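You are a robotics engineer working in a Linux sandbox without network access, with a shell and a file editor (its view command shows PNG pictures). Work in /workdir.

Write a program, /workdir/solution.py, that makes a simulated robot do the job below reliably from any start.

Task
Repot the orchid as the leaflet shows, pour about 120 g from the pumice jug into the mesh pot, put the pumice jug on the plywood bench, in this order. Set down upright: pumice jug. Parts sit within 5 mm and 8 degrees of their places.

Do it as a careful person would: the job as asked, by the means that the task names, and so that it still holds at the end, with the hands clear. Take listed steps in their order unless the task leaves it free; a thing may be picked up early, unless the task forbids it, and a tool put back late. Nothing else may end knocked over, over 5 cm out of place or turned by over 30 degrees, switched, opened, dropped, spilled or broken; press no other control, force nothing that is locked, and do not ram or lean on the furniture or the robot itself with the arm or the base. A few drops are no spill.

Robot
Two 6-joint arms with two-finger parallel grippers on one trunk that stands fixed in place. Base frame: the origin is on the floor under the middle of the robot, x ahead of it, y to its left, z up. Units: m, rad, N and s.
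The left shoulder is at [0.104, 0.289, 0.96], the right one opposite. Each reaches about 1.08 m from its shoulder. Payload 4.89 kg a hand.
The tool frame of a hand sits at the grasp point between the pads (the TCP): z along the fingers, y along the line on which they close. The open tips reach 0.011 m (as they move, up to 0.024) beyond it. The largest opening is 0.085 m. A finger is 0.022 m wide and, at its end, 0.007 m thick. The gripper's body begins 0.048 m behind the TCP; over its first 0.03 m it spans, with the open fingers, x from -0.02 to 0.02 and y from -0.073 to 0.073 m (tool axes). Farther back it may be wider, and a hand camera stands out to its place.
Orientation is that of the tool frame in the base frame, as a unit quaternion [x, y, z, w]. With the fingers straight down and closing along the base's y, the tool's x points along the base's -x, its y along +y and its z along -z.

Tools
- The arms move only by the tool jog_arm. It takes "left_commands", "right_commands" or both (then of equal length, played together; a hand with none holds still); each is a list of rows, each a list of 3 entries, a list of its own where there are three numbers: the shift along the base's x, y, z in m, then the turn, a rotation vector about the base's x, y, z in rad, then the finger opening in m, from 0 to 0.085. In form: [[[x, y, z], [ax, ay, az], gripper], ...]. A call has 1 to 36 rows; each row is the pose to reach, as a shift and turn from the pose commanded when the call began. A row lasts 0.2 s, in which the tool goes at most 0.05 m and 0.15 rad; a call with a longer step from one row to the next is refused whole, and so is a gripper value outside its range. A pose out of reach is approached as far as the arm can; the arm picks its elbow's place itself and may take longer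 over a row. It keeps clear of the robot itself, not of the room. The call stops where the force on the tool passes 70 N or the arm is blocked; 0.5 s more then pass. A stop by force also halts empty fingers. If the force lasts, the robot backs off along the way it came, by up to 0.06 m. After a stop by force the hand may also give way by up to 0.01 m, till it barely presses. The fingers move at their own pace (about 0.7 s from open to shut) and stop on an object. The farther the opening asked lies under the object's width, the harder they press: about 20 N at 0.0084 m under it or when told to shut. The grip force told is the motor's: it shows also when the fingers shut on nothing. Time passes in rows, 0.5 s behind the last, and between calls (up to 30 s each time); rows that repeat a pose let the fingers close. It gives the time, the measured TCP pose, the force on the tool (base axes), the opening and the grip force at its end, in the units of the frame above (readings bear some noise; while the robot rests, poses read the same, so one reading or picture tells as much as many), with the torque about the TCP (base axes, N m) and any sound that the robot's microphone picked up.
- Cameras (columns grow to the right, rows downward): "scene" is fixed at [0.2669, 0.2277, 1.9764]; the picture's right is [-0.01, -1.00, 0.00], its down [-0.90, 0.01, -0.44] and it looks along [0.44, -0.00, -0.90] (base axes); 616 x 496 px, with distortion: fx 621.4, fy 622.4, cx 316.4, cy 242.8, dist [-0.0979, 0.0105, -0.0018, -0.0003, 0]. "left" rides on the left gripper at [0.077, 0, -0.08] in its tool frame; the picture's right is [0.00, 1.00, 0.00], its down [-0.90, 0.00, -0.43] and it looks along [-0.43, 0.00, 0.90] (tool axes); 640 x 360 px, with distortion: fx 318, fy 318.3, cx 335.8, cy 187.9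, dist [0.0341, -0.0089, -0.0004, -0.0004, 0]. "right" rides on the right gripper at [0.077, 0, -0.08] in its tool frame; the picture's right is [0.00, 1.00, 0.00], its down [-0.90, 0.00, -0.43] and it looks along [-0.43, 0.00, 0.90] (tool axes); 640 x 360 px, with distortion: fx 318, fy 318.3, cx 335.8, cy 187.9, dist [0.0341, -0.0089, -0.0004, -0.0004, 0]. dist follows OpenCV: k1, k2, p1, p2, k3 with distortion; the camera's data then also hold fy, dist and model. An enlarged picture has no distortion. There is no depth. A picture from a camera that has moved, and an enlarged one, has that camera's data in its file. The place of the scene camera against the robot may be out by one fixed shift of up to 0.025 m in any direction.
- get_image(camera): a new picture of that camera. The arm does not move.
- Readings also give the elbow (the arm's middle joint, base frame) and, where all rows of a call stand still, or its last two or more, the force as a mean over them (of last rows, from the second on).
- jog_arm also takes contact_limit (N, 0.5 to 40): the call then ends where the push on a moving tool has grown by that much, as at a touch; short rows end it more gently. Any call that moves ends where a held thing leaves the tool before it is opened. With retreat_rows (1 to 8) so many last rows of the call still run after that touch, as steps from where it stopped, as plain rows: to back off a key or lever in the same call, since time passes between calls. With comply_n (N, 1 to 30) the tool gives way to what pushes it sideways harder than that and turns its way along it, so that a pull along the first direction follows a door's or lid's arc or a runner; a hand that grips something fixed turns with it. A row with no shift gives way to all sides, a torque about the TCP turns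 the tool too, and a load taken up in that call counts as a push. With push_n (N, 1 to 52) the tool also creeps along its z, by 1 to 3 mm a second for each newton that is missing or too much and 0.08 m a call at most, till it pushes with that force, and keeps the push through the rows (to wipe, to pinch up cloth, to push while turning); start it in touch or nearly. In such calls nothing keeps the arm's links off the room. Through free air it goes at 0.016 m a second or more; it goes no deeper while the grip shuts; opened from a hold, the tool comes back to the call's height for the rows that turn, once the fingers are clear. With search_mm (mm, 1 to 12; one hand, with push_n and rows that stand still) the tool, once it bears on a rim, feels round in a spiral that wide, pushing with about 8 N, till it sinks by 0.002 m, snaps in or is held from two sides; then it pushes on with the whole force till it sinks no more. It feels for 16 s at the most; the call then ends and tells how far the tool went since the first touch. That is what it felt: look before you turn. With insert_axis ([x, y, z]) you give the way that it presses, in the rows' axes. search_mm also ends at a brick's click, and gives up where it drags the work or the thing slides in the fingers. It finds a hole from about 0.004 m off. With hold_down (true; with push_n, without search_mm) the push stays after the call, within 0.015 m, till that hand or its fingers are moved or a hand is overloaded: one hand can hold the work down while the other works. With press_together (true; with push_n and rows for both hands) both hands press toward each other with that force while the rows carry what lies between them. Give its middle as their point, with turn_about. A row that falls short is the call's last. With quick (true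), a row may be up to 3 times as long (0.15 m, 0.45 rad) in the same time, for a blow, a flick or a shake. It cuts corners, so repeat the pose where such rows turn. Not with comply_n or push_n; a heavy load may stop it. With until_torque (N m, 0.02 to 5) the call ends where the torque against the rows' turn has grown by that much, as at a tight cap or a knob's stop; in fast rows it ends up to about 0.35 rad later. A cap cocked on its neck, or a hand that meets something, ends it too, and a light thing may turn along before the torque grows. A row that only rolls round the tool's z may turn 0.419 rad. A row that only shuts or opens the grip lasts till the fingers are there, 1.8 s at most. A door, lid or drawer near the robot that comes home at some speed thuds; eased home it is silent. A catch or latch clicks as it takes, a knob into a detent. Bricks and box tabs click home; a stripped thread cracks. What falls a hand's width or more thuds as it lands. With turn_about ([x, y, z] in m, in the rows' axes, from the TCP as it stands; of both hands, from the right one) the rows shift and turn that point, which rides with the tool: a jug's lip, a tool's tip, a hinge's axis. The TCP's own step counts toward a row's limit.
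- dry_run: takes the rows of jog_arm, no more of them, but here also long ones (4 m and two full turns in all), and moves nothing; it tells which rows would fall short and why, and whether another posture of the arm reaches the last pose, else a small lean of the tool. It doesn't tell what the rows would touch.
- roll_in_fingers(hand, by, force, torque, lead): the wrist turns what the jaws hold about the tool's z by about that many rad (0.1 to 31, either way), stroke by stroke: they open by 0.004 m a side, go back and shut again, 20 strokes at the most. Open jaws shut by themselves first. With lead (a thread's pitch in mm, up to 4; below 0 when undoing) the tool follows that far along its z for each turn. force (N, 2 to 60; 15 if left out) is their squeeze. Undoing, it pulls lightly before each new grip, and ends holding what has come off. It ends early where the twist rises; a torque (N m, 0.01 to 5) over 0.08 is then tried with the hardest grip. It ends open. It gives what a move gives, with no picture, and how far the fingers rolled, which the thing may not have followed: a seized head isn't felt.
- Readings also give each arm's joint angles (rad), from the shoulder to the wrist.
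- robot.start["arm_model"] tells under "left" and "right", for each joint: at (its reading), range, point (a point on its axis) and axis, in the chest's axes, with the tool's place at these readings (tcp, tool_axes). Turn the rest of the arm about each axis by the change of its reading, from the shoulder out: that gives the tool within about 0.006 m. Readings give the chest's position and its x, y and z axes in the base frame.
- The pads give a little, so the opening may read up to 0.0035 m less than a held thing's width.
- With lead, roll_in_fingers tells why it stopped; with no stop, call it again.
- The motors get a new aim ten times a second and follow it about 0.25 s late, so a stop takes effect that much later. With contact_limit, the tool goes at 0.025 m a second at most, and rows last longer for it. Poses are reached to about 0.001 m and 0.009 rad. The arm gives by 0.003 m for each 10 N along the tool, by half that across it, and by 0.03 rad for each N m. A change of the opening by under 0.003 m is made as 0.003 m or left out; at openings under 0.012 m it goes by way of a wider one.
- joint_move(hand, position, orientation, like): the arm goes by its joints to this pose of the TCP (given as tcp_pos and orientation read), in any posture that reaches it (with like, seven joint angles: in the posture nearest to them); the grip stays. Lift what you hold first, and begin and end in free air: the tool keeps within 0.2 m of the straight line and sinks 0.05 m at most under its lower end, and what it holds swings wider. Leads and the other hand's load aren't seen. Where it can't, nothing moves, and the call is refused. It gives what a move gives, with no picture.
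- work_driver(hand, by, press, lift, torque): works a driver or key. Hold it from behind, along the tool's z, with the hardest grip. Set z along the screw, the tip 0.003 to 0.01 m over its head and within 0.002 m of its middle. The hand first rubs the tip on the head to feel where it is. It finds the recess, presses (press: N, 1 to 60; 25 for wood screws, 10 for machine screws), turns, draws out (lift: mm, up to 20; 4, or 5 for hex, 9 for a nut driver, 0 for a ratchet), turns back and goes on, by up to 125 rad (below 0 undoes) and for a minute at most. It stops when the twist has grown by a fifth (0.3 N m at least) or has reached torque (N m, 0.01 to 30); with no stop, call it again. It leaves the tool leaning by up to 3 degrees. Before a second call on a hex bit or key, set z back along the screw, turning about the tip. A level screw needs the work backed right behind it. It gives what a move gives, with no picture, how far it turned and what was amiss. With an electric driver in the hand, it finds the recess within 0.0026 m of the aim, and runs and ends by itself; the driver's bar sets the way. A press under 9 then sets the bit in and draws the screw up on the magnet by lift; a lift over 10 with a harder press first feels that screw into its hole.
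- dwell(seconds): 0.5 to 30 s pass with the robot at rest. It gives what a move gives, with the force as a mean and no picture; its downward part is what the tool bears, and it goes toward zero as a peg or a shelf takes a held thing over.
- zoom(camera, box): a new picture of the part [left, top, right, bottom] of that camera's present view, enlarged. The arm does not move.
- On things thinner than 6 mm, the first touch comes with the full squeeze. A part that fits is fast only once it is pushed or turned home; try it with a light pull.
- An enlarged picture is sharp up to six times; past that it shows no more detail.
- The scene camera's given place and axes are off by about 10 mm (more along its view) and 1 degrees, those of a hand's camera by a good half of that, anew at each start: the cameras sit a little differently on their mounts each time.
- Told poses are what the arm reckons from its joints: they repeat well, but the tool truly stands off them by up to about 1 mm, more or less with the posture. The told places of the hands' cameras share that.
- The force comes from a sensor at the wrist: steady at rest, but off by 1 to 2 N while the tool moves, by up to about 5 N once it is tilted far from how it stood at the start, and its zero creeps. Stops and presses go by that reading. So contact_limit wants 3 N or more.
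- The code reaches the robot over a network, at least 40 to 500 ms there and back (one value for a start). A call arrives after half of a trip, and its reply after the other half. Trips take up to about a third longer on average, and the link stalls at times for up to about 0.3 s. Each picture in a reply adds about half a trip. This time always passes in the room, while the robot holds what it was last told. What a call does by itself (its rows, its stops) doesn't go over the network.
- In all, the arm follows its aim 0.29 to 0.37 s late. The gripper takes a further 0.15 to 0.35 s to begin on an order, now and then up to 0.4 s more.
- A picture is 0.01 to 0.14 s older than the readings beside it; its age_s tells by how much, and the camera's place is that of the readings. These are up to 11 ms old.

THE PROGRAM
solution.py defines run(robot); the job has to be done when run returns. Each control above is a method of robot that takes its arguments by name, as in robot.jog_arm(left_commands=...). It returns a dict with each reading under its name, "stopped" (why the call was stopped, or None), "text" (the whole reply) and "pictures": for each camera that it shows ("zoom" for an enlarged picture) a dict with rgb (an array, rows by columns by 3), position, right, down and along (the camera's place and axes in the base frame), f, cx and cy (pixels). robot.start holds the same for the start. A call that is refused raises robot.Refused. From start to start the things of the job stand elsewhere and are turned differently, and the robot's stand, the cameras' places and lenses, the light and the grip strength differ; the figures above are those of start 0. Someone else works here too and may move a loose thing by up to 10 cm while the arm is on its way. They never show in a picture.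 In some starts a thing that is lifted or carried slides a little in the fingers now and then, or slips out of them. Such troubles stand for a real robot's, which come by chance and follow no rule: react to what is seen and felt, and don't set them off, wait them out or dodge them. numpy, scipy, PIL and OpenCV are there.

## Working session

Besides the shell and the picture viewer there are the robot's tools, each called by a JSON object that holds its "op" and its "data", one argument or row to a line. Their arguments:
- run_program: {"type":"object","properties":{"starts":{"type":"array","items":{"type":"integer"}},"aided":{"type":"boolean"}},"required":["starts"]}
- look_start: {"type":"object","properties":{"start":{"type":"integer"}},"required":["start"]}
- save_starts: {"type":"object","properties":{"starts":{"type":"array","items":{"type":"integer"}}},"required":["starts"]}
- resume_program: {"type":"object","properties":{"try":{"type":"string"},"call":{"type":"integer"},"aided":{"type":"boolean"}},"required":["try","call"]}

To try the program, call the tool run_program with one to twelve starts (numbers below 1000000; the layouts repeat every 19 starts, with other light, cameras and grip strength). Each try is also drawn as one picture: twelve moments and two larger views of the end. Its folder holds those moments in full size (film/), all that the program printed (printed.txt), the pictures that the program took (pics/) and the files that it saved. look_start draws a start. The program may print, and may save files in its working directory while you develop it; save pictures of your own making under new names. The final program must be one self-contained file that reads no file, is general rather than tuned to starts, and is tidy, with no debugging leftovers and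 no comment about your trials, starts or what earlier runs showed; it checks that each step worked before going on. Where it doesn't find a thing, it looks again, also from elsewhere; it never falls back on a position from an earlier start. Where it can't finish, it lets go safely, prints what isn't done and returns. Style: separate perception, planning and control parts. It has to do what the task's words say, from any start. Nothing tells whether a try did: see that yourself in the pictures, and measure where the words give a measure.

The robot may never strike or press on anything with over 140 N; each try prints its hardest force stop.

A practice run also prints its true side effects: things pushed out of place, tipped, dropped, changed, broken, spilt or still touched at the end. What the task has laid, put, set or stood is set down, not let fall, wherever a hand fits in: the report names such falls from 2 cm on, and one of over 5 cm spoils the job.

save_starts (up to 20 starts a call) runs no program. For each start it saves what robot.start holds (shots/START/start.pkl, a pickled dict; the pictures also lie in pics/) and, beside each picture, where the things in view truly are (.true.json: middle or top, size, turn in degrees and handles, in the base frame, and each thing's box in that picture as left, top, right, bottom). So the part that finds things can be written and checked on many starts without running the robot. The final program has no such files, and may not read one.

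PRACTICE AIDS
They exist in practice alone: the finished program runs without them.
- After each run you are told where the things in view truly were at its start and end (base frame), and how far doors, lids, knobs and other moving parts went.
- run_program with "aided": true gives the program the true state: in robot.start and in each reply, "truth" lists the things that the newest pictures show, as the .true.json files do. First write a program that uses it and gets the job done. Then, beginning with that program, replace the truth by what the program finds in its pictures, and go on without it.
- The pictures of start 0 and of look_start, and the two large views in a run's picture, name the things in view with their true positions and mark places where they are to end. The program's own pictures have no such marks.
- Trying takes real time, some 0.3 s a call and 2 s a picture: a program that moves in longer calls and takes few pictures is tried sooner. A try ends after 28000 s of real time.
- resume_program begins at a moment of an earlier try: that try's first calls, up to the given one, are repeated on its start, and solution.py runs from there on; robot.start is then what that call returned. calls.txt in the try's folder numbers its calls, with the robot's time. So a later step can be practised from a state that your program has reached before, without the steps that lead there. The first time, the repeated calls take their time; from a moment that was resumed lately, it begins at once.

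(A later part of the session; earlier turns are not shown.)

```bash
cd /workdir && cat src/f_job.py
```

```text
# ======================================================================================
# The job
# ======================================================================================

# The right hand keeps out of the way, with its camera looking across the bench.
WATCHING = at([0.6, -0.42, 1.2], 90) @ turn(Y, -40) @ DOWN
# Once it comes near, to measure that camera by the cover pot, and the left hand makes room.
NEAR_THE_COVER = at([-0.1, -0.2, 0.34], 65) @ turn(Y, -20) @ DOWN
STANDING_ASIDE = at([0.7, 0.44, 1.2], -30) @ DOWN
# To look down into the jug, that camera goes here, counted from the jug's foot.
OVER_THE_JUG = at(0.39 * Z, 60) @ DOWN
# Until the bench has been seen, everything under this level and beyond this side counts as solid.
UNSEEN = np.array([0.3, 0.53, 1.02])
# The middle of the space in front of the arm that is searched, at the usual height of a bench.
SEARCHED = np.array([0.75, 0.2, 0.74])
OVERVIEW = [at((x, y, z), yaw) @ turn(Y, pitch) @ DOWN for x, y, z, yaw, pitch in (
    (0.5, 0.2, 1.2, 0, 0), (0.7, 0.2, 1.15, 60, -20), (0.7, -0.05, 1.2, 90, 20),
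    (0.75, 0.35, 1.2, -60, 0), (0.8, 0.45, 1.2, -90, 20), (0.8, 0.15, 1.15, -90, -20))]
# From out here the camera looks down along the leaflet, and sees the room in front of it.
FAR_OUT = [at((0.93, 0.22, 1.11), 150) @ turn(Y, 25) @ DOWN, at((1.03, 0.22, 1.09), 150) @ turn(Y, 45) @ DOWN]
# Views for measuring the camera's mount: what to look at, heading, slant and spin.
CALIBRATION = ((RISER, 70, 35, 0), (RISER, 0, 10, 0), (RISER, -70, 35, 0), (RISER, -20, 30, -110),
               (COVER, 0, 45, 0), (COVER, 0, 20, 70))
# Views for measuring a thing: distance, and the heading and slant of each.
SIDES = {COVER: (0.28, (0, 20)), RISER: (0.26, (0, 12)), MESH: (0.24, (0, 20)),
         CONE: (0.24, (45, 15), (-45, 15)), ORCHID: (0.34, (45, 35), (-30, 35)),
         CANE: (0.28, (45, 40), (-30, 40)), GAUGE: (0.2, (30, 40), (-35, 40)),
         TAG: (0.2, (30, 40), (-35, 40)), JUG: (0.28, (0, 20))}
# How much of the margin round things is given up, in turn, where there is no way otherwise.
GIVES = (0, 0.004, 0.01)
# Places tried in turn where a thing does not go in, along and across the camera's view.
NUDGES = 0.0018 * np.array([(0, 0), (1, 0), (-1, 0), (0, 1), (0, -1), (2, 0), (-2, 0),
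                            (1, 1), (1, -1), (-1, -1), (-1, 1), (3, 0), (-3, 0)])


class Bench:
    """Keeps track of where things are, and takes the hand's camera round to find out."""

    def __init__(self, arm):
        self.arm, self.places = arm, {}
        self.edges, self.clutter = UNSEEN, np.zeros((1, 3))
        self.homes, self.lost = {}, {}      # where things were first taken, and where they left the hand

    def space(self, *without, give=0.0):
        clouds = [apply(pose, part.surface) for part, pose in self.places.items() if part not in without]
        return Space(self.arm.kinematics, self.edges, clouds + [self.clutter], give)

    def seat(self, part):
        host, place = SEATS[part]
        return self.places[host] @ place

    def in_pot(self, part):
        return part != COVER and norm((spot(self.places[part]) - spot(self.places[COVER]))[:2]) < COVER_RIM

    def fallen(self, part):
        return part in FALLEN and tilt_of(self.places[part]) > (20 if self.in_pot(part) else 10)

    def misfit(self, part):
        """How far a part is from its place, as a share of the tolerance.

        The turn of the round parts and of the tag in its slot is not judged; that of the mesh pot shifts its tubes."""
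        error = inv(self.seat(part)) @ self.places[part]
        twist = 0 if part in (CONE, *RODS) else abs(wrap(yaw_of(error), part.period))
        point = part.height / 2 * Z * (part in RODS)
        shift = norm(apply(error, point) - point) + (np.radians(twist) * norm(spot(CANE_TUBE)) if part == MESH else 0)
        return max(shift / SHIFT_ALLOWED, twist / TURN_ALLOWED, tilt_of(error) / TURN_ALLOWED)

    def move(self, part, goal):
        """Notes that a thing has been put down; what sits in it has come along."""
        change = goal @ inv(self.places[part])
        for other, (host, _) in SEATS.items():
            if host == part and self.in_pot(other):
                self.places[other] = change @ self.places[other]
        self.places[part] = goal

    def reach(self, poses):
        """Takes the empty hand to the first of the poses to which there is a way, and opens it."""
        for give, pose in product(GIVES, poses):
            way = self.space(give=give).route(self.arm.aim, pose, max(self.arm.opening, 0.01))
            if way is not None:
                self.arm.travel([*way[::2], pose])
                if self.arm.opening < 0.085:
                    self.arm.grip(0.085)
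                return
        raise Failed("the hand has no way to go")

    def overview(self, poses=OVERVIEW):
        views = []
        for pose in poses:
            self.reach([pose])
            views.append(self.arm.picture())
        return views

    def views(self, points, distance, sides, ignored):
        """Pictures of the points from sides given by heading, slant and spin; some things may be in the way."""
        views, middle = [], (points.min(0) + points.max(0)) / 2
        for side in sides:
            self.reach(viewpoints(self.space(), self.space(*ignored), self.arm.lens, middle, distance, *side,
                                  used=[spot(view.pose) for view in views]))
            views.append(self.arm.picture(points))
        return views

    def close_ups(self, part, distance, sides):
        return self.views(apply(self.places[part], part.surface), distance, sides,
                          (part, COVER, MESH, HOLDER, OLD_POT, RISER, CONE))

    def note(self, part, pose):
        """Keeps a measured pose. The cover pot is round, and the tag's two faces look alike."""
        if part == COVER:
            pose = at(spot(pose))
        if part == TAG and pose[:3, 0] @ self.places.get(TAG, DOWN)[:3, 0] < 0:
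            pose = pose @ turn(Z, 180)
        self.places[part] = pose
        if part == ORCHID and part not in self.homes:
            self.places[OLD_POT] = at([*spot(pose)[:2], self.level()])

    def level(self):
        return self.places[COVER][2, 3] if COVER in self.places else SEARCHED[2]

    def gap(self, part, pose):
        """How far over the bench a thing's lowest point is."""
        return apply(pose, part.surface)[:, 2].min() - self.level()

    def spots(self, part, middle, radius, ruled_out=()):
        """Places to search on the bench, without those that other things take up."""
        places = around(np.r_[middle[:2], self.level()], radius)
        places = places[(places[:, 0] > self.edges[0]) & (places[:, 1] < self.edges[1] + OVERHANG)]
        others = [spot(pose) for other, pose in self.places.items() if other not in (part, HOLDER, OLD_POT)]
        for other in [*others, *ruled_out]:
            places = places[norm((places - other)[:, :2], axis=1) > 0.035]
        return places

    def search(self, part, views, ruled_out=()):
        """Notes the likeliest place at which a thing stands upright; the short rods stand near the cane's hole."""
        near_cane = part in (GAUGE, TAG)
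        middle, radius = (spot(self.homes.get(CANE, self.places[CANE])), 0.13) if near_cane else (SEARCHED, 0.45)
        places = self.spots(part, middle, radius, ruled_out) + part.foot * Z
        self.note(part, find(LOOKS[part], part.period, views, places)[0])

    def survey(self):
        """Finds the bench and everything on it, and measures how the camera sits on the hand."""
        camera, views = self.arm.camera, self.overview()
        balance(camera, views)
        for parts in ((COVER,), (RISER, MESH)):
            for part in parts:
                self.search(part, views)
            self.places = calibrate(camera, list(product(self.places, views)), self.places)
        for part in (ORCHID, JUG, CONE, CANE, TAG):
            self.search(part, views)
        cane, tag = spot(self.places[CANE]), spot(self.places[TAG])
        self.places[GAUGE] = at((cane + tag) / 2)
        self.places[HOLDER] = at((cane + tag) / 2 - GAUGE.foot * Z, bearing(cane - tag) + 90)
        further = self.overview(FAR_OUT)
        self.edges, self.clutter = survey_bench(views, self.level(), self.places)
        sightings = [(part, *self.close_ups(part, 0.26, [side])) for part, *side in CALIBRATION]
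        better = calibrate(camera, sightings + list(product((COVER, RISER), views)), self.places)
        shift = at(spot(better[COVER]) - spot(self.places[COVER]))
        self.places = {part: better.get(part, shift @ pose) for part, pose in self.places.items()}
        self.edges, self.clutter = survey_bench(views + further, self.level(), self.places)

    def measure(self, part, aside=0):
        """Measures a thing from close by; False if it is not about where it was thought to be."""
        if self.fallen(part):
            return self.measure_fallen(part, aside)
        distance, *sides = SIDES[part]
        views = self.close_ups(part, distance, [(heading + aside, slant) for heading, slant in sides])
        guess, edges = self.places[part], bare(LOOKS[part])
        looks, radius = (edges, 0.012) if self.in_pot(part) else (LOOKS[part], 0.024)
        pose, support = find(looks, part.period, views, around(spot(guess), radius))
        if support < looks.enough + 0.1 or self.in_pot(part):
            pose, support = max([(pose, support)] + [fit(edges, views, start, plays(0.005, 0.008, 5, 5))
                                                     for start in (pose, guess)], key=lambda pair: pair[1])
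        upright = self.in_pot(part) or tilt_of(pose) < 5 and abs(self.gap(part, pose) - part.foot) < 0.009
        enough = looks.enough if upright else max(looks.enough, 0.72)       # an odd pose wants better proof
        if support < enough or part in RODS and colour_score(looks, views, pose[None], 0.001)[0] < 0:
            return False
        self.note(part, by_its_vents(pose, views) if part == CONE else pose)
        if self.in_pot(part) and part not in (RISER, MESH):
            pose, support = fit(bare(LOOKS[MESH]), views, self.places[MESH], plays(0.002, 0.001, yaw=2))
            if support > 0.5:
                self.note(MESH, pose)
        return True

    def measure_fallen(self, part, aside):
        """As measure, from three sides; of a lying cane, the end that is easier to take counts as its top."""
        guess = self.places[part]
        middle, heading = apply(guess, part.height / 2 * Z), bearing(-guess[:3, 2]) + aside
        points = apply(guess, part.surface)
        views = self.views(np.vstack([points - 0.02, points + 0.02]), SIDES[part][0] + 0.02,
                           [(heading, 40), (heading + 70, 30), (heading - 70, 30)], [part])
        pose, support = find_fallen(part, views, around(np.r_[middle[:2], self.level()], 0.03))
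        if not credible(FALLEN[part][1], views, pose, support):
            return False
        gap = self.gap(part, pose)
        pose = at(-gap * Z) @ pose if part in RODS and gap < 0.003 else pose
        if part == CANE and tilt_of(pose) > 60:
            pose = min(pose, end_for_end(part, pose), key=partial(taking_cost, self.space(part), *PICKED_UP[part]))
        self.places[part] = pose @ turn(Z, bearing(pose[2]) if part in (CONE, CANE, GAUGE) else 0)
        return True

    def look(self, part):
        """Measures a thing, from elsewhere if need be; if it is gone, searches for it upright and fallen."""
        if self.measure(part) or self.measure(part, aside=-40):
            return
        belief, ruled_out = self.places[part], []
        last = np.r_[self.lost.pop(part, spot(belief))[:2], self.level()]
        for radius, heading in ((0.22, 0), (0.4, 35)):
            views = self.overview()
            self.search(part, views, ruled_out)
            if self.measure(part):
                return
            ruled_out.append(spot(self.places[part]))
            if part in FALLEN:
                self.places[part] = belief
                views += self.views(circle(0.4, 0, 8) + last, 0.42,
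                                    [(heading + swing, 20) for swing in (0, 70, -70)], self.places)
                self.places[part] = find_fallen(part, views, self.spots(part, last, radius))[0]
                if self.measure(part):
                    return
            self.places[part] = belief
        raise Failed(f"the {part.name} is not to be found")

    def check_cover(self):
        """Looks whether the cover pot has been moved; if not, its place from the survey is the better one."""
        known = self.places[COVER]
        self.look(COVER)
        if norm(spot(self.places[COVER]) - spot(known)) < 0.004:
            self.places[COVER] = known

    def still_there(self, part):
        guess, looks = self.places[part], FALLEN[part][1] if self.fallen(part) else LOOKS[part]
        pose, support = fit(bare(looks), [self.arm.picture(apply(guess, part.surface))], guess,
                            plays(0.0015, 0.0005, yaw=1.5))
        return support > min(0.45, looks.enough - 0.1) and norm(spot(pose) - spot(guess)) < 0.004


class Hand:
    """Takes things and puts them in their places."""

    def __init__(self, arm, bench):
        self.arm, self.bench = arm, bench
        self.plan = None            # the transfer under way while the hand holds a thing
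        self.tried = []             # the grips that have been tried since the last one that held

    def choose(self, thing, offers):
        """A transfer, and the way to it, for the first offer of a handling and goals that can be carried out.

        A grip that has just failed is tried again only if there is no other."""
        for give in GIVES:
            space, whole = self.bench.space(thing, give=give), self.bench.space(give=give)
            for part, goals in offers(space):
                for plan in islice(plan_transfers(space, part, self.bench.places[part], goals), 20):
                    if not give and any(alike(plan.approach[-1], tool) for tool in self.tried):
                        continue
                    if space.route(plan.lift[-1], plan.entry[0], part.held[1], part, plan.held) is not None:
                        way = whole.route(self.arm.aim, plan.approach[0], part.opening)
                        if way is not None:
                            return plan, way
        raise Failed(f"there is no way to move the {thing.name}")

    def get_ready(self, part, offers):
        """Takes the open hand up to a thing, and plans anew if that has been moved in the meantime."""
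        unmoved = False
        for _ in range(3):
            plan, way = self.choose(part, offers)
            self.arm.opening = plan.part.opening
            self.arm.travel([*way[::2], way[-1]])
            if unmoved or self.bench.still_there(part):
                return plan
            before = spot(self.bench.places[part])
            self.bench.look(part)
            unmoved = norm(spot(self.bench.places[part]) - before) < 0.004
        raise Failed(f"the {part.name} does not stay where it is")

    def take(self, thing, offers):
        """Grips a thing and lifts it; the fingers feel their way in."""
        plan = self.get_ready(thing, offers)
        part = plan.part
        self.bench.homes.setdefault(part, self.bench.places[part])
        self.tried.append(plan.approach[-1])
        arrived = self.arm.feel(plan.approach)
        if part.flat and norm(spot(self.arm.pose()) - spot(plan.approach[-1])) < 0.003:
            if arrived:
                self.arm.feel([at(-0.006 * Z) @ plan.approach[-1]], 0.001)
            rise = (self.arm.pose()[2, 3] - plan.approach[-1][2, 3]) * Z
            plan = plan.regripped(inv(at(rise) @ plan.lift[0]) @ self.bench.places[part])
        elif not arrived:
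            self.arm.follow(plan.approach[:1], 0.01)
            raise Failed(f"the fingers met something on their way to the {part.name}")
        self.plan = plan
        self.arm.grip(part.squeeze)
        if not (self.arm.holds(part) and self.arm.follow(plan.lift, 0.01) and self.arm.holds(part)):
            raise Failed(f"the {part.name} is not in the hand")
        self.tried.clear()

    def carry(self, tool):
        """Takes the hand with the held thing to a pose."""
        arm, part, held = self.arm, self.plan.part, self.plan.held
        for give in GIVES:
            way = self.bench.space(part, give=give).route(arm.aim, tool, arm.width() + 0.002, part, held)
            if way is not None:
                break
        else:
            raise Failed(f"there is no way to carry the {part.name}")
        arm.travel([*way[::2], way[-1]])
        if not arm.holds(part):
            raise Failed(f"the {part.name} is no longer in the hand")

    def check_grip(self):
        """Looks at the held thing, and allows for it if it has slid."""
        arm, part, held = self.arm, self.plan.part, self.plan.held
        if np.isfinite(part.slack):
            seen, support = held_pose(part, arm.picture(apply(arm.pose() @ held, part.surface)), arm.pose(), held)
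            if support > 0.5 and norm(spot(seen) - spot(held)) > part.slack:
                self.plan = self.plan.regripped(seen)

    def lower(self):
        """Lowers the held thing until it rests in its place, feeling for the opening if it is blocked."""
        arm, part, entry = self.arm, self.plan.part, self.plan.entry
        seat, path = entry[-1], entry[:-1]
        across = toward(bearing(seat[:3, 1]))
        step = 0.0015 if part in RODS else 0.005        # a rod that meets a rim is easily pushed out of the fingers
        for nudge in NUDGES * (2 if np.isfinite(part.slack) else 1):
            shift = at(nudge @ [np.cross(across, Z), across])
            free = (arm.feel(shift @ [*path, at(0.005 * Z) @ seat], step)
                    and arm.feel([shift @ at(-0.008 * Z) @ seat], 0.001))
            height = arm.pose()[2, 3] - seat[2, 3]
            if not arm.holds(part):
                break
            if not free and height < part.early:
                return
            clear = entry[0] if free else at(0.006 * Z) @ inv(shift) @ arm.pose()
            arm.follow([shift @ clear], 0.01)
            path = [clear, *(pose for pose in entry[:-1] if pose[2, 3] < clear[2, 3] - 0.003)]
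        arm.follow(entry[:1], 0.01)
        raise Failed(f"the {part.name} does not go into its place")

    def put(self):
        """Carries the held thing to its goal, sets it down and draws back."""
        self.carry(self.plan.entry[0])
        self.check_grip()
        self.lower()
        plan, self.plan = self.plan, None
        shift = at(spot(self.arm.pose()) - spot(plan.entry[-1]))
        self.bench.move(plan.part, plan.goal)
        self.arm.let_go(plan.part.release)
        self.arm.follow(shift @ plan.retreat, 0.01)

    def free(self):
        """After a mishap: puts back what is still held, or sets it down on the spot, and lets go."""
        if self.plan is None:
            return
        arm, plan = self.arm, self.plan
        if arm.holds(plan.part):
            try:
                self.plan = plan.undone()
                return self.put()
            except Failed:
                pose = arm.aim @ plan.held
                upright = at(spot(pose), yaw_of(pose)) @ inv(plan.held)
                arm.feel([upright, at(-0.3 * Z) @ upright])
        self.plan, self.bench.lost[plan.part] = None, spot(arm.pose() @ plan.held)
        arm.let_go(plan.part.opening)
        arm.feel([at(spot(plan.approach[0]) - spot(plan.approach[-1])) @ arm.aim])

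    def offers(self, part, space):
        """Ways to handle a part, each with goals: its seat, or else stops on the way there."""
        bench = self.bench
        pose, seat = bench.places[part], bench.seat(part)
        if bench.fallen(part):
            yield from rescues(space, part, pose, seat, bench.homes.get(part, seat))
            return
        if norm(spot(seat) - spot(pose)) < 0.012:
            part = replace(part, lift=0.004, entry=0.004, slack=np.inf)
        elif bench.in_pot(part):
            part = replace(part, lift=part.entry)
        yield part, [(seat, 0)]
        if np.isfinite(plan_end(space, part, seat, part.entry, part.release)[0]).any():
            yield from product([part], detours(space, part, pose, seat))

    def install(self, part):
        """Moves a part until it is seen to sit in its place; the mesh pot is set right again if it was pushed."""
        for allowed in (part.aim,) * 3 + (0.9,) * 3:
            if not self.bench.in_pot(MESH):
                self.bench.check_cover()
            self.bench.look(part)
            if self.bench.misfit(part) < allowed:
                break
            self.take(part, partial(self.offers, part))
            self.put()
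        else:
            raise Failed(f"the {part.name} does not sit in its place")
        mesh = replace(MESH, aim=0.8) if self.bench.in_pot(ORCHID) else MESH     # planted, it is harder to set
        if SEATS[part][0] == MESH and self.bench.misfit(MESH) > mesh.aim:
            self.install(mesh)


class Pouring:
    """Pours in rounds, and reads in between how far the level in the jug has sunk."""

    def __init__(self, hand, watcher):
        self.hand, self.watcher, self.arm, self.bench = hand, watcher, hand.arm, hand.bench
        self.taken, self.firm = None, False     # the transfer as the jug was taken, and whether that grip holds
        self.levels, self.stirred = [], True    # the levels read, and whether the last one is out of date

    @property
    def held(self):
        return self.hand.plan.held

    def poured(self):
        return GRAMS_A_METRE * (self.levels[0] - self.levels[-1]) if self.levels else 0.0

    def align_watcher(self):
        """Measures how the other hand's camera sits, from near and far views of things whose places are known."""
        places, sightings = self.bench.places, []
        self.bench.reach([STANDING_ASIDE])
        for pose, parts in ((places[COVER] @ NEAR_THE_COVER, [COVER]), (WATCHING, [COVER, RISER])):
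            self.watcher.follow([pose])
            sightings += [(part, self.watcher.picture(apply(places[part], part.surface))) for part in parts]
        calibrate(self.watcher.camera, sightings, places, doubt=0.0005)

    def take_jug(self):
        """Takes the jug by its handle; if that is out of reach, the jug is first moved by its rim."""
        bench, hand = self.bench, self.hand
        bench.look(JUG)
        jug = pouring_jug(bench.space(JUG), bench.places[MESH])
        if taking_cost(bench.space(JUG), jug, bench.places[JUG]) > min(grasp.cost for grasp in jug.grasps) + 1:
            hand.take(JUG, lambda space: [(JUG, jug_stations(space, jug, bench.places[COVER]))])
            hand.put()
            bench.look(JUG)
        hand.take(JUG, lambda space: [(jug, [(bench.places[JUG], 0)])])
        self.taken, self.firm = hand.plan, True

    def watch_jug(self):
        """Looks at the held jug from the side, allows for any slide, and judges the grip."""
        tool = self.arm.pose()
        seen, support = hanging_pose(self.watcher.picture(apply(tool @ self.held, JUG.surface)), tool, self.held)
        slide = norm(apply(seen, HANDLE_CORNER) - apply(self.taken.held, HANDLE_CORNER))
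        if support < 0.25 or slide > 0.025 or not self.arm.holds(self.taken.part):
            raise Failed("the jug is not seen in the hand")
        self.hand.plan, self.firm = levelled(self.bench.space(JUG), self.taken, seen), slide < 0.01

    def move_jug(self, poses, angle=4.8):
        self.arm.travel(np.array(poses) @ inv(self.held), angle)

    def show_jug(self):
        """Carries the jug to where there is room to shake it as it now sits in the hand, and gives that shake."""
        shake = shaking(self.bench.space(JUG), self.bench.places[JUG], self.held)
        self.hand.carry(shake[-1] @ inv(self.held))
        return shake

    def read_level(self):
        """Looks into the jug with the other hand's camera; pumice that has been tipped is first shaken level."""
        shake = self.show_jug()
        if self.levels:
            self.move_jug(shake, 8)
        self.watch_jug()
        shown = self.show_jug()[-1]
        views, jugs = [], []
        try:
            self.watcher.travel([at(spot(shown)) @ OVER_THE_JUG @ inv(self.watcher.lens)])
            for angle in (-8, 8, 0):
                self.move_jug([swayed(shown, angle)])
                jugs.append(self.arm.pose() @ self.held)
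                views.append(self.watcher.picture(apply(shown, circle(0.06, JUG_HEIGHT, 12))))
        finally:
            self.watcher.travel([WATCHING])
        level = pumice_level(views, jugs)
        if level is not None:
            self.levels.append(level)
            self.stirred = False

    def tip(self, tilts):
        """Rocks the jug over the pot once at each tilt, so that the grains trickle; it stops if the grip gives."""
        pot, space = self.bench.places[MESH], self.bench.space(JUG)
        roll = pouring_roll(space, pot, inv(self.taken.held))[1]
        way = [tipped(pot, tilt, roll) for tilt in (45, 55, 65, 78)]
        self.hand.carry(way[0] @ inv(self.held))
        try:
            self.move_jug(way[:3])
            for tilt in tilts:
                self.watch_jug()
                rocking = [tipped(pot, tilt, roll + rock) for rock in ROCKING]
                self.firm &= np.isfinite(space.strain(np.array(rocking) @ inv(self.held)))
                if not self.firm:
                    break
                if not self.stirred:
                    self.stirred = True
                    self.move_jug([way[3], rocking[0]])
                self.move_jug(rocking, 8.3)
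        finally:
            self.move_jug(way[3 if self.stirred else 2::-1])

    def pour(self):
        """Tips the jug and reads its level in turn until enough is out; a grip that has given is renewed."""
        for _ in range(50):
            missing = GRAMS_TO_POUR - self.poured()
            if missing < 5:
                return
            if self.hand.plan is None:
                self.take_jug()
            elif not self.firm:
                self.hand.put()
            elif self.stirred:
                self.read_level()
            else:
                self.tip(pouring_tilts(self.levels[-1], missing))
        raise Failed(f"only about {self.poured():.0f} g came out of the jug")

    def put_jug_down(self):
        if self.hand.plan is not None:
            self.hand.put()
        self.bench.look(JUG)


class Job:
    """The steps of the task, in their order."""

    def __init__(self, robot):
        self.arm, self.watcher = Arm(robot, "left"), Arm(robot, "right")
        self.bench = Bench(self.arm)
        self.hand = Hand(self.arm, self.bench)
        self.pouring = Pouring(self.hand, self.watcher)

    def get_set(self):
        self.watcher.follow([WATCHING])
        self.arm.follow(OVERVIEW[:1])

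    def run(self):
        """Does the steps in order, each again after a mishap, and gives those that are not done."""
        steps = [("raising the hands", self.get_set), ("finding the things", self.bench.survey),
                 ("getting a second view", self.pouring.align_watcher)]
        steps += [(f"placing the {part.name}", partial(self.hand.install, part)) for part in SEATS]
        steps += [("pouring the pumice", self.pouring.pour), ("setting the jug down", self.pouring.put_jug_down)]
        mishaps = 0
        while steps and mishaps < 6:
            name, step = steps[0]
            try:
                step()
                steps, mishaps = steps[1:], 0
            except (Failed, ValueError) as failure:         # the latter: a picture with nothing in it to measure
                print(f"While {name}: {failure}.")
                mishaps += 1
                with suppress(Failed):
                    self.hand.free()
        with suppress(Failed):
            self.bench.reach(OVERVIEW)
        return [name for name, _ in steps]


def run(robot):
    job = Job(robot)
    undone = job.run()
    print("Not done: " + ", ".join(undone) if undone else f"Done; about {job.pouring.poured():.0f} g were poured.")
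```

```bash
cd /workdir && grep -n "FLAT_TAG\|TAG_BY_EDGES\|def side_pinches\|PICKED_UP" src/*.py && sed -n '/^def side_pinches/,/^$/p' src/b_kit.py && sed -n '/FLAT_TAG/,+14p' src/b_kit.py && sed -n '/^def rescues/,/^def [a-z]/p' src/d_planning.py && cat dev/x_tag.py && cat src/e_control.py
```

```text
src/b_kit.py:108:def side_pinches(depth, heights, leans, azimuths=(0,)):
src/b_kit.py:181:TAG_BY_EDGES = replace(TAG, grasps=side_pinches(0.005, (0.072, 0.08), (40, 50, 30, 60, 75)), period=180,
src/b_kit.py:183:FLAT_TAG = [replace(TAG_BY_EDGES, grasps=side_pinches(-0.002, (0.05, 0.065, 0.035, 0.08, 0.02), leans), flat=True)
src/b_kit.py:185:PICKED_UP = {
src/b_kit.py:192:    TAG: (TAG_BY_EDGES, replace(TAG, grasps=side_pinches(0.002, (0.07,), (50, 60, 70, 80), (90,)), period=180))}
src/d_planning.py:336:        yield from product((part, *PICKED_UP.get(part, ())), [goals])
src/d_planning.py:339:        yield from product(FLAT_TAG, [[(across @ at(-0.035 * Z), 0)]])
src/f_job.py:199:            pose = min(pose, end_for_end(part, pose), key=partial(taking_cost, self.space(part), *PICKED_UP[part]))
def side_pinches(depth, heights, leans, azimuths=(0,)):
    """Grasps for a thing that lies with one of the azimuths up; the pads reach by depth past its axis."""
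    grasps = []
    for azimuth, (rank, height), lean, side in product(azimuths, enumerate(heights), leans, (1, -1)):
        past = depth + 0.022 * min(0, np.cos(np.radians(lean)))
        tool = turn(Z, azimuth) @ corner_pinch([-past, 0, height], 90 - 90 * side, side * lean)
        grasps.append(Grasp(tool, 0.05 * toward(azimuth), rank / 4 + abs(lean - leans[0]) / 40))
    return tuple(grasps)

FLAT_TAG = [replace(TAG_BY_EDGES, grasps=side_pinches(-0.002, (0.05, 0.065, 0.035, 0.08, 0.02), leans), flat=True)
            for leans in ((87, 93), (78, 102), (68, 112), (58, 122))]
PICKED_UP = {
    CONE: (replace(CONE, grasps=side_pinches(0.007, (0.025,), (54, 62, 45, 85, 105)), period=15, opening=0.04),),
    ORCHID: (replace(ORCHID, grasps=side_pinches(0.016, (0.036,), (70, 60, 80, 95), range(0, 360, 20)),
                     squeeze=0.035, release=0.075, held=(0.039, 0.062), lift=0.11, leans=((0, 0),), slack=np.inf),),
    CANE: (replace(CANE, grasps=side_pinches(0.002, (0.11, 0.14, 0.17), (70, 80, 60, 90, 50, 115)),
                   opening=0.022, flat=True),),
    GAUGE: (replace(GAUGE, grasps=side_pinches(0.0045, (0.066, 0.05), (60, 70, 50, 80, 40, 95, 115)), flat=True),),
    TAG: (TAG_BY_EDGES, replace(TAG, grasps=side_pinches(0.002, (0.07,), (50, 60, 70, 80), (90,)), period=180))}

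# The leaflet's steps: each part, what it goes into, and its place in the frame of that.
SEATS = {RISER: (COVER, at(0.008 * Z, 90)),
         MESH: (COVER, at(0.028 * Z)),
         CONE: (MESH, at(0.004 * Z)),
def rescues(space, part, pose, seat, home):
    """Handlings and goals for a fallen thing: upright on the bench or in its hole, or else to a roomier place.

    Where the tag lies flat, the fingers barely catch it; it is laid across its holder for a deeper grip."""
    if part in RODS:
        upright = [(at(apply(home, 0.015 * Z) - 0.015 * Z, yaw_of(home)), 0)]
    else:
        upright = bench_goals(space, part, seat, range(0, 360, 45))
    for goals in (upright, [(seat, 0)], lying_goals(space, part, pose, seat)):
        yield from product((part, *PICKED_UP.get(part, ())), [goals])
    if part == TAG:
        across = at(spot(home) + 0.032 * Z, yaw_of(home) + 45) @ turn(Y, 90)
        yield from product(FLAT_TAG, [[(across @ at(-0.035 * Z), 0)]])


def tipped(pot, tilt, roll):

DROPS={}
_carry=Hand.carry
def _dropping(h,tool):
    part=h.plan.part
    if part not in DROPS: return _carry(h,tool)
    u=DROPS.pop(part); arm=h.arm; held=h.plan.held
    way=h.bench.space(part).route(arm.aim,tool,arm.width()+0.002,part,held)
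    rows=resample([arm.aim,*way[::2],way[-1]],0.04,4.8); k=max(0,min(len(rows)-1,int(u*len(rows)))-3)
    if k>6: arm.play(rows[:k-6]); rows=rows[k-6:]; k=6
    rows=rows[:k+4]; op=[arm.opening]*k+[part.held[1]+0.012]*4
    arm.reading=arm.robot.jog_arm(left_commands=[[(spot(P)-spot(arm.aim)).tolist(),rotvec(arm.aim,P).tolist(),o] for P,o in zip(rows,op)])
    arm.aim=arm.pose(); arm.opening=op[-1]; arm.grip(op[-1]); arm.grip(part.squeeze)
    log('DROPPED',part.name,round(u,2),_fmt(arm.pose()@held)); raise Failed('dropped on purpose')
Hand.carry=_dropping
def run(robot):
    rng=np.random.default_rng(int(robot.start['pictures']['scene']['rgb'][::7,::7].sum()))
    _T.update({t['name']:t for t in robot.start.get('truth') or []})
    DROPS[TAG]=rng.uniform(0.15,0.85)
    Pouring.pour=Pouring.put_jug_down=Pouring.align_watcher=lambda p:None
    print(Job(_Spy(robot)).run())


# ======================================================================================
# Control
# ======================================================================================

class Arm:
    """One arm with its gripper and camera. Rows count from the pose last commanded, so that is kept."""

    def __init__(self, robot, side):
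        self.robot, self.side, self.reading = robot, side, robot.start
        self.aim, self.opening = self.pose(), 0.085
        self.kinematics, self.camera = Kinematics(robot.start, side), Camera()
        self.finder = View(robot.start["pictures"][side], self.camera)
        self.lens = inv(self.pose()) @ self.finder.told

    def pose(self):
        swing = Rotation.from_quat(self.reading[f"{self.side}_orientation"]).as_rotvec()
        return rigid(self.reading[f"{self.side}_tcp_pos"], swing)

    def width(self):
        return self.reading[f"{self.side}_grip_width"]

    def holds(self, part):
        return self.opening == part.squeeze and part.held[0] <= self.width() <= part.held[1]

    def play(self, poses, **options):
        """One row for each pose; False if the arm was stopped or fell short."""
        for first in range(0, len(poses), 36):
            batch = poses[first:first + 36]
            rows = [[(spot(pose) - spot(self.aim)).tolist(), rotvec(self.aim, pose).tolist(),
                     self.opening] for pose in batch]
            try:
                self.reading = self.robot.jog_arm(**{f"{self.side}_commands": rows}, **options)
            except self.robot.Refused as refusal:
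                raise Failed(f"a move was refused: {refusal}") from refusal
            self.aim = batch[-1]
            if self.reading["stopped"] or norm(spot(self.pose()) - spot(self.aim)) > 0.006:
                if self.reading["stopped"] or norm(self.reading[f"{self.side}_wrist_force"]) < 8:
                    self.aim = self.pose()      # otherwise the arm has only given way, and its aim stands
                return False
        return True

    def follow(self, poses, step=0.04, angle=4.8, **options):
        return self.play(resample([self.aim, *poses], step, angle) + [poses[-1]], **options)

    def travel(self, poses, angle=4.8):
        """Follows poses through free air."""
        if not self.follow(poses, angle=angle):
            raise Failed(f"the arm did not get through ({self.reading['stopped'] or 'it fell short'})")

    def feel(self, poses, step=0.005):
        """Follows poses slowly; False if it touched something on the way."""
        return self.follow(poses, step, contact_limit=4)

    def grip(self, opening):
        self.opening = opening
        self.play([self.aim] * 3)

    def let_go(self, opening):
        """Opens the fingers, and eases them back if they are wedged in something."""
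        before = self.width()
        self.grip(opening)
        if self.width() < opening - 0.002:
            self.grip((before + self.width()) / 2)

    def picture(self, points=None):
        """A picture from the hand's camera, enlarged to the points if there are any."""
        if points is None:
            picture = self.robot.get_image(camera=self.side)["pictures"][self.side]
        else:
            self.finder.told = self.pose() @ self.lens
            picture = self.robot.zoom(camera=self.side, box=self.finder.box(points))["pictures"]["zoom"]
        return View(picture, self.camera, finger_corners(self.pose(), self.width()))
```

```bash
cd /workdir && ls runs | tail -20 && cat runs/095_start4/printed.txt | tail -60 && tail -12 runs/095_start4/calls.txt | cut -c1-260
```

```text
092_start328
092_start329
093_start1
093_start13
093_start15
093_start18
093_start2
093_start4
093_start7
093_start9
094_start2
095_start0
095_start1
095_start10
095_start14
095_start2
095_start4
095_start7
095_start8
096_start2
While placing the name tag: dropped on purpose.
While placing the name tag: the name tag is not in the hand.
While placing the name tag: the name tag is not in the hand.
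While placing the name tag: the fingers met something on their way to the name tag.
While placing the name tag: the name tag is not in the hand.
While placing the name tag: the name tag is not in the hand.
['placing the name tag', 'pouring the pumice', 'setting the jug down']
283 1132.4 s jog_arm
284 1132.6 s zoom
285 1146.7 s jog_arm
286 1150.1 s jog_arm
287 1150.2 s zoom
288 1187.4 s jog_arm
289 1187.5 s zoom
290 1191.3 s jog_arm
291 1193.5 s jog_arm
292 1195.2 s jog_arm
293 1197.0 s jog_arm
294 1199.9 s jog_arm
```

```bash
cd /workdir && ls runs/095_start4 | head -20; cat dev/sum.sh; cat dev/trace.py | head -70
```

```text
calls.txt
d001_survey_all.pkl
d002_further_all.pkl
d003_calib_all.pkl
d004_look_coverpot.pkl
d005_look_riser.pkl
d006_near_riser.pkl
d007_carried_riser.pkl
d008_look_coverpot.pkl
d009_look_riser.pkl
d010_look_coverpot.pkl
d011_look_meshpot.pkl
d012_near_meshpot.pkl
d013_carried_meshpot.pkl
d014_look_meshpot.pkl
d015_look_aircone.pkl
d016_near_aircone.pkl
d017_carried_aircone.pkl
d018_look_aircone.pkl
d019_look_orchid.pkl
#!/bin/bash
for d in /workdir/runs/$1_start*; do echo "== $(basename $d)"; grep -h "LEANT\|COVER MOVED\|PRESS\|GIVE\|WEDGED\|MISHAP\|MISSED\|NOT THERE\|False\|LOOSE\|search fallen\|feels \([3-9]\|[1-9][0-9]\) " $d/log.txt | sed 's/ | w/ w/; s/  */ /g' | cut -c1-125 | head -${2:-10}; grep -h "TIP\|POURED" $d/log.txt | awk '{printf "%s ", $2=="TIP"? "T"$3 : $3}'; echo; done

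import pickle as _pk, time as _tm, traceback as _tb
np.set_printoptions(precision=1,suppress=True,linewidth=200)
_S={'n':0,'job':None}
def log(*a):
    j=_S['job']
    with open('log.txt','a') as f: print(f"{j.arm.reading['time']:5.0f}" if j else '',*a,file=f)
def _pack(views):
    return [dict(png=cv2.imencode('.png',np.uint8(np.round(np.exp(v.light)-8)))[1],told=v.told,focal=v.focal,centre=v.centre,lens=v.lens,fingers=v.fingers) for v in views]
def _save(kind,name,views,**more):
    _S['n']+=1; j=_S['job']
    _pk.dump(dict(kind=kind,name=name,views=_pack(views),places={p.name:P for p,P in j.bench.places.items()},tool=j.arm.pose(),width=j.arm.width(),mount=j.arm.camera.mount,wood=j.arm.camera.wood,edges=j.bench.edges,**more),open(f"d{_S['n']:03d}_{kind}_{name.replace(' ','')}.pkl",'wb'))
def _fmt(P): return f"[{P[0,3]*1000:.1f} {P[1,3]*1000:.1f} {P[2,3]*1000:.1f}] yaw {yaw_of(P):.1f} tilt {tilt_of(P):.1f}"
def _hook(owner,name,after):
    old=owner[name] if isinstance(owner,dict) else getattr(owner,name)
    def new(*a,**k):
        r=old(*a,**k); after(r,*a,**k); return r
    owner.__setitem__(name,new) if isinstance(owner,dict) else setattr(owner,name,new)
_G=globals(); _V=[]; _F=[]
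_hook(Job,'__init__',lambda r,j,rb:_S.update(job=j))
_hook(Arm,'picture',lambda r,*a:_V.append(r))
_hook(_G,'fit',lambda r,*a:_F.append(r))
_hook(_G,'find',lambda r,*a:(_F.clear(),_F.append(r)))
def _ff(r,p,views,places):
    _F.clear(); _F.append(r)
    if len(places)>500: log('search fallen',p.name,_fmt(r[0]),f'su {r[1]:.2f}'); _V.clear(); _save('scan',p.name,views,true=dict(_T),spots=places)
_hook(_G,'find_fallen',_ff)
def _flush(kind,name,**m): _save(kind,name,_V,**m); _V.clear()
_hook(Bench,'overview',lambda r,b,*a:_flush('further' if a else 'survey','all'))
_hook(Bench,'search',lambda r,b,p,*a:log('search',p.name,_fmt(b.places[p]),f'su {_F[0][1]:.2f}'))
def _sv(r,b):
    _flush('calib','all',clutter=b.clutter); m=b.arm.camera.mount; log('mount',spot(m)*1000,np.degrees(rotvec(np.eye(4),m))*10,'edges',b.edges*1000,'cover',_fmt(b.places[COVER]))
_hook(Bench,'survey',_sv)
def _ms(r,b,p,**k):
    e=inv(b.seat(p))@b.places[p] if p in SEATS and b.in_pot(p) else None
    log('look' if r else 'MISSED',p.name,_fmt(b.places[p]),'su',*[f'{s:.2f}' for _,s in _F[:4]],*(('SEAT',spot(e)*1000,round(wrap(yaw_of(e),p.period),1),round(b.misfit(p),2),b.misfit(p)<p.aim) if e is not None else ())); _flush('look',p.name,true=dict(_T))
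_hook(Bench,'measure',_ms)
def _st(r,b,p):
    if not r or _F[-1][1]<0.55: log('near' if r else 'NOT THERE',p.name,_fmt(_F[-1][0]),f'{_F[-1][1]:.2f}')
    _flush('near',p.name)
_hook(Bench,'still_there',_st)
def _hp(r,p,v,tool,held):
    log('  held',p.name,tool[:3,:3]@(spot(r[0])-spot(held))*1000,f'ang {np.degrees(norm(rotvec(r[0],held))):.1f} su {r[1]:.2f}'); _flush('carried',p.name,held=held)
_hook(_G,'held_pose',_hp)
_hook(Hand,'take',lambda r,h,p,o:log('  took',p.name,'w',h.arm.width(),'F',h.arm.reading['left_finger_force'],'tool',_fmt(h.arm.pose())))
_hook(Arm,'let_go',lambda r,a,o:(a.opening!=o or abs(a.width()-o)>0.001) and log('WEDGED?',o,a.width(),a.opening))
_feel=Arm.feel; _N=[]
_hook(Arm,'feel',lambda r,a,*x:_N.append(r))
_lw=Hand.lower
def _lower(h):
    _N.clear()
    try: _lw(h)
    finally: log('  lowered',h.plan.part.name,'feels',len(_N),(spot(h.arm.pose())-spot(h.plan.entry[-1]))*1000,f'tilt {tilt_of(h.arm.pose()@h.plan.held):.0f}')
Hand.lower=_lower
def _al(r,p):
    m=p.watcher.camera.mount; log('align',spot(m)*1000,np.degrees(rotvec(np.eye(4),m))*10,*[f'{s:.2f}' for _,s in _F[-6:]]); _flush('align','cover')
_hook(Pouring,'align_watcher',_al)
_L=[None]
def _wj(r,p):
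    sl=(apply(p.held,HANDLE_CORNER)-apply(p.taken.held,HANDLE_CORNER))*1000; sw=np.degrees(rotvec(p.taken.held,p.held))[1]; P=p.arm.pose()@p.held; t=_T.get('pumice jug')
    now=np.r_[sl,sw]
    if _L[0] is None or abs(now-_L[0]).max()>3.5 or _F[-1][1]<0.4 or not p.firm:
        log('   jug slid',sl[::2],'swing',round(sw,1),f'su {_F[-1][1]:.2f} tilt {tilt_of(P):.1f}','' if p.firm else 'LOOSE',*(('err',(apply(P,np.array([0.019,0,0.0625]))-t['centre'])*1000,round(tilt_of(P)-t['tilt'],1)) if t else ()))
    _L[0]=now; _flush('side','jug',held=p.held,true=t)
_hook(Pouring,'watch_jug',_wj)
_hook(Pouring,'tip',lambda r,p,t:log('TIP',len(t),np.array(t)[[0,-1]]))
_hook(Pouring,'read_level',lambda r,p:log('POURED',round(p.poured(),1),'level',_S['level'] and round(_S['level']*1000,1)))
_pl=pumice_level
def pumice_level(views,jugs):
    _save('level','jug',views,jugs=jugs); _V.clear(); r=_pl(views,jugs); _S['level']=r; return r
```

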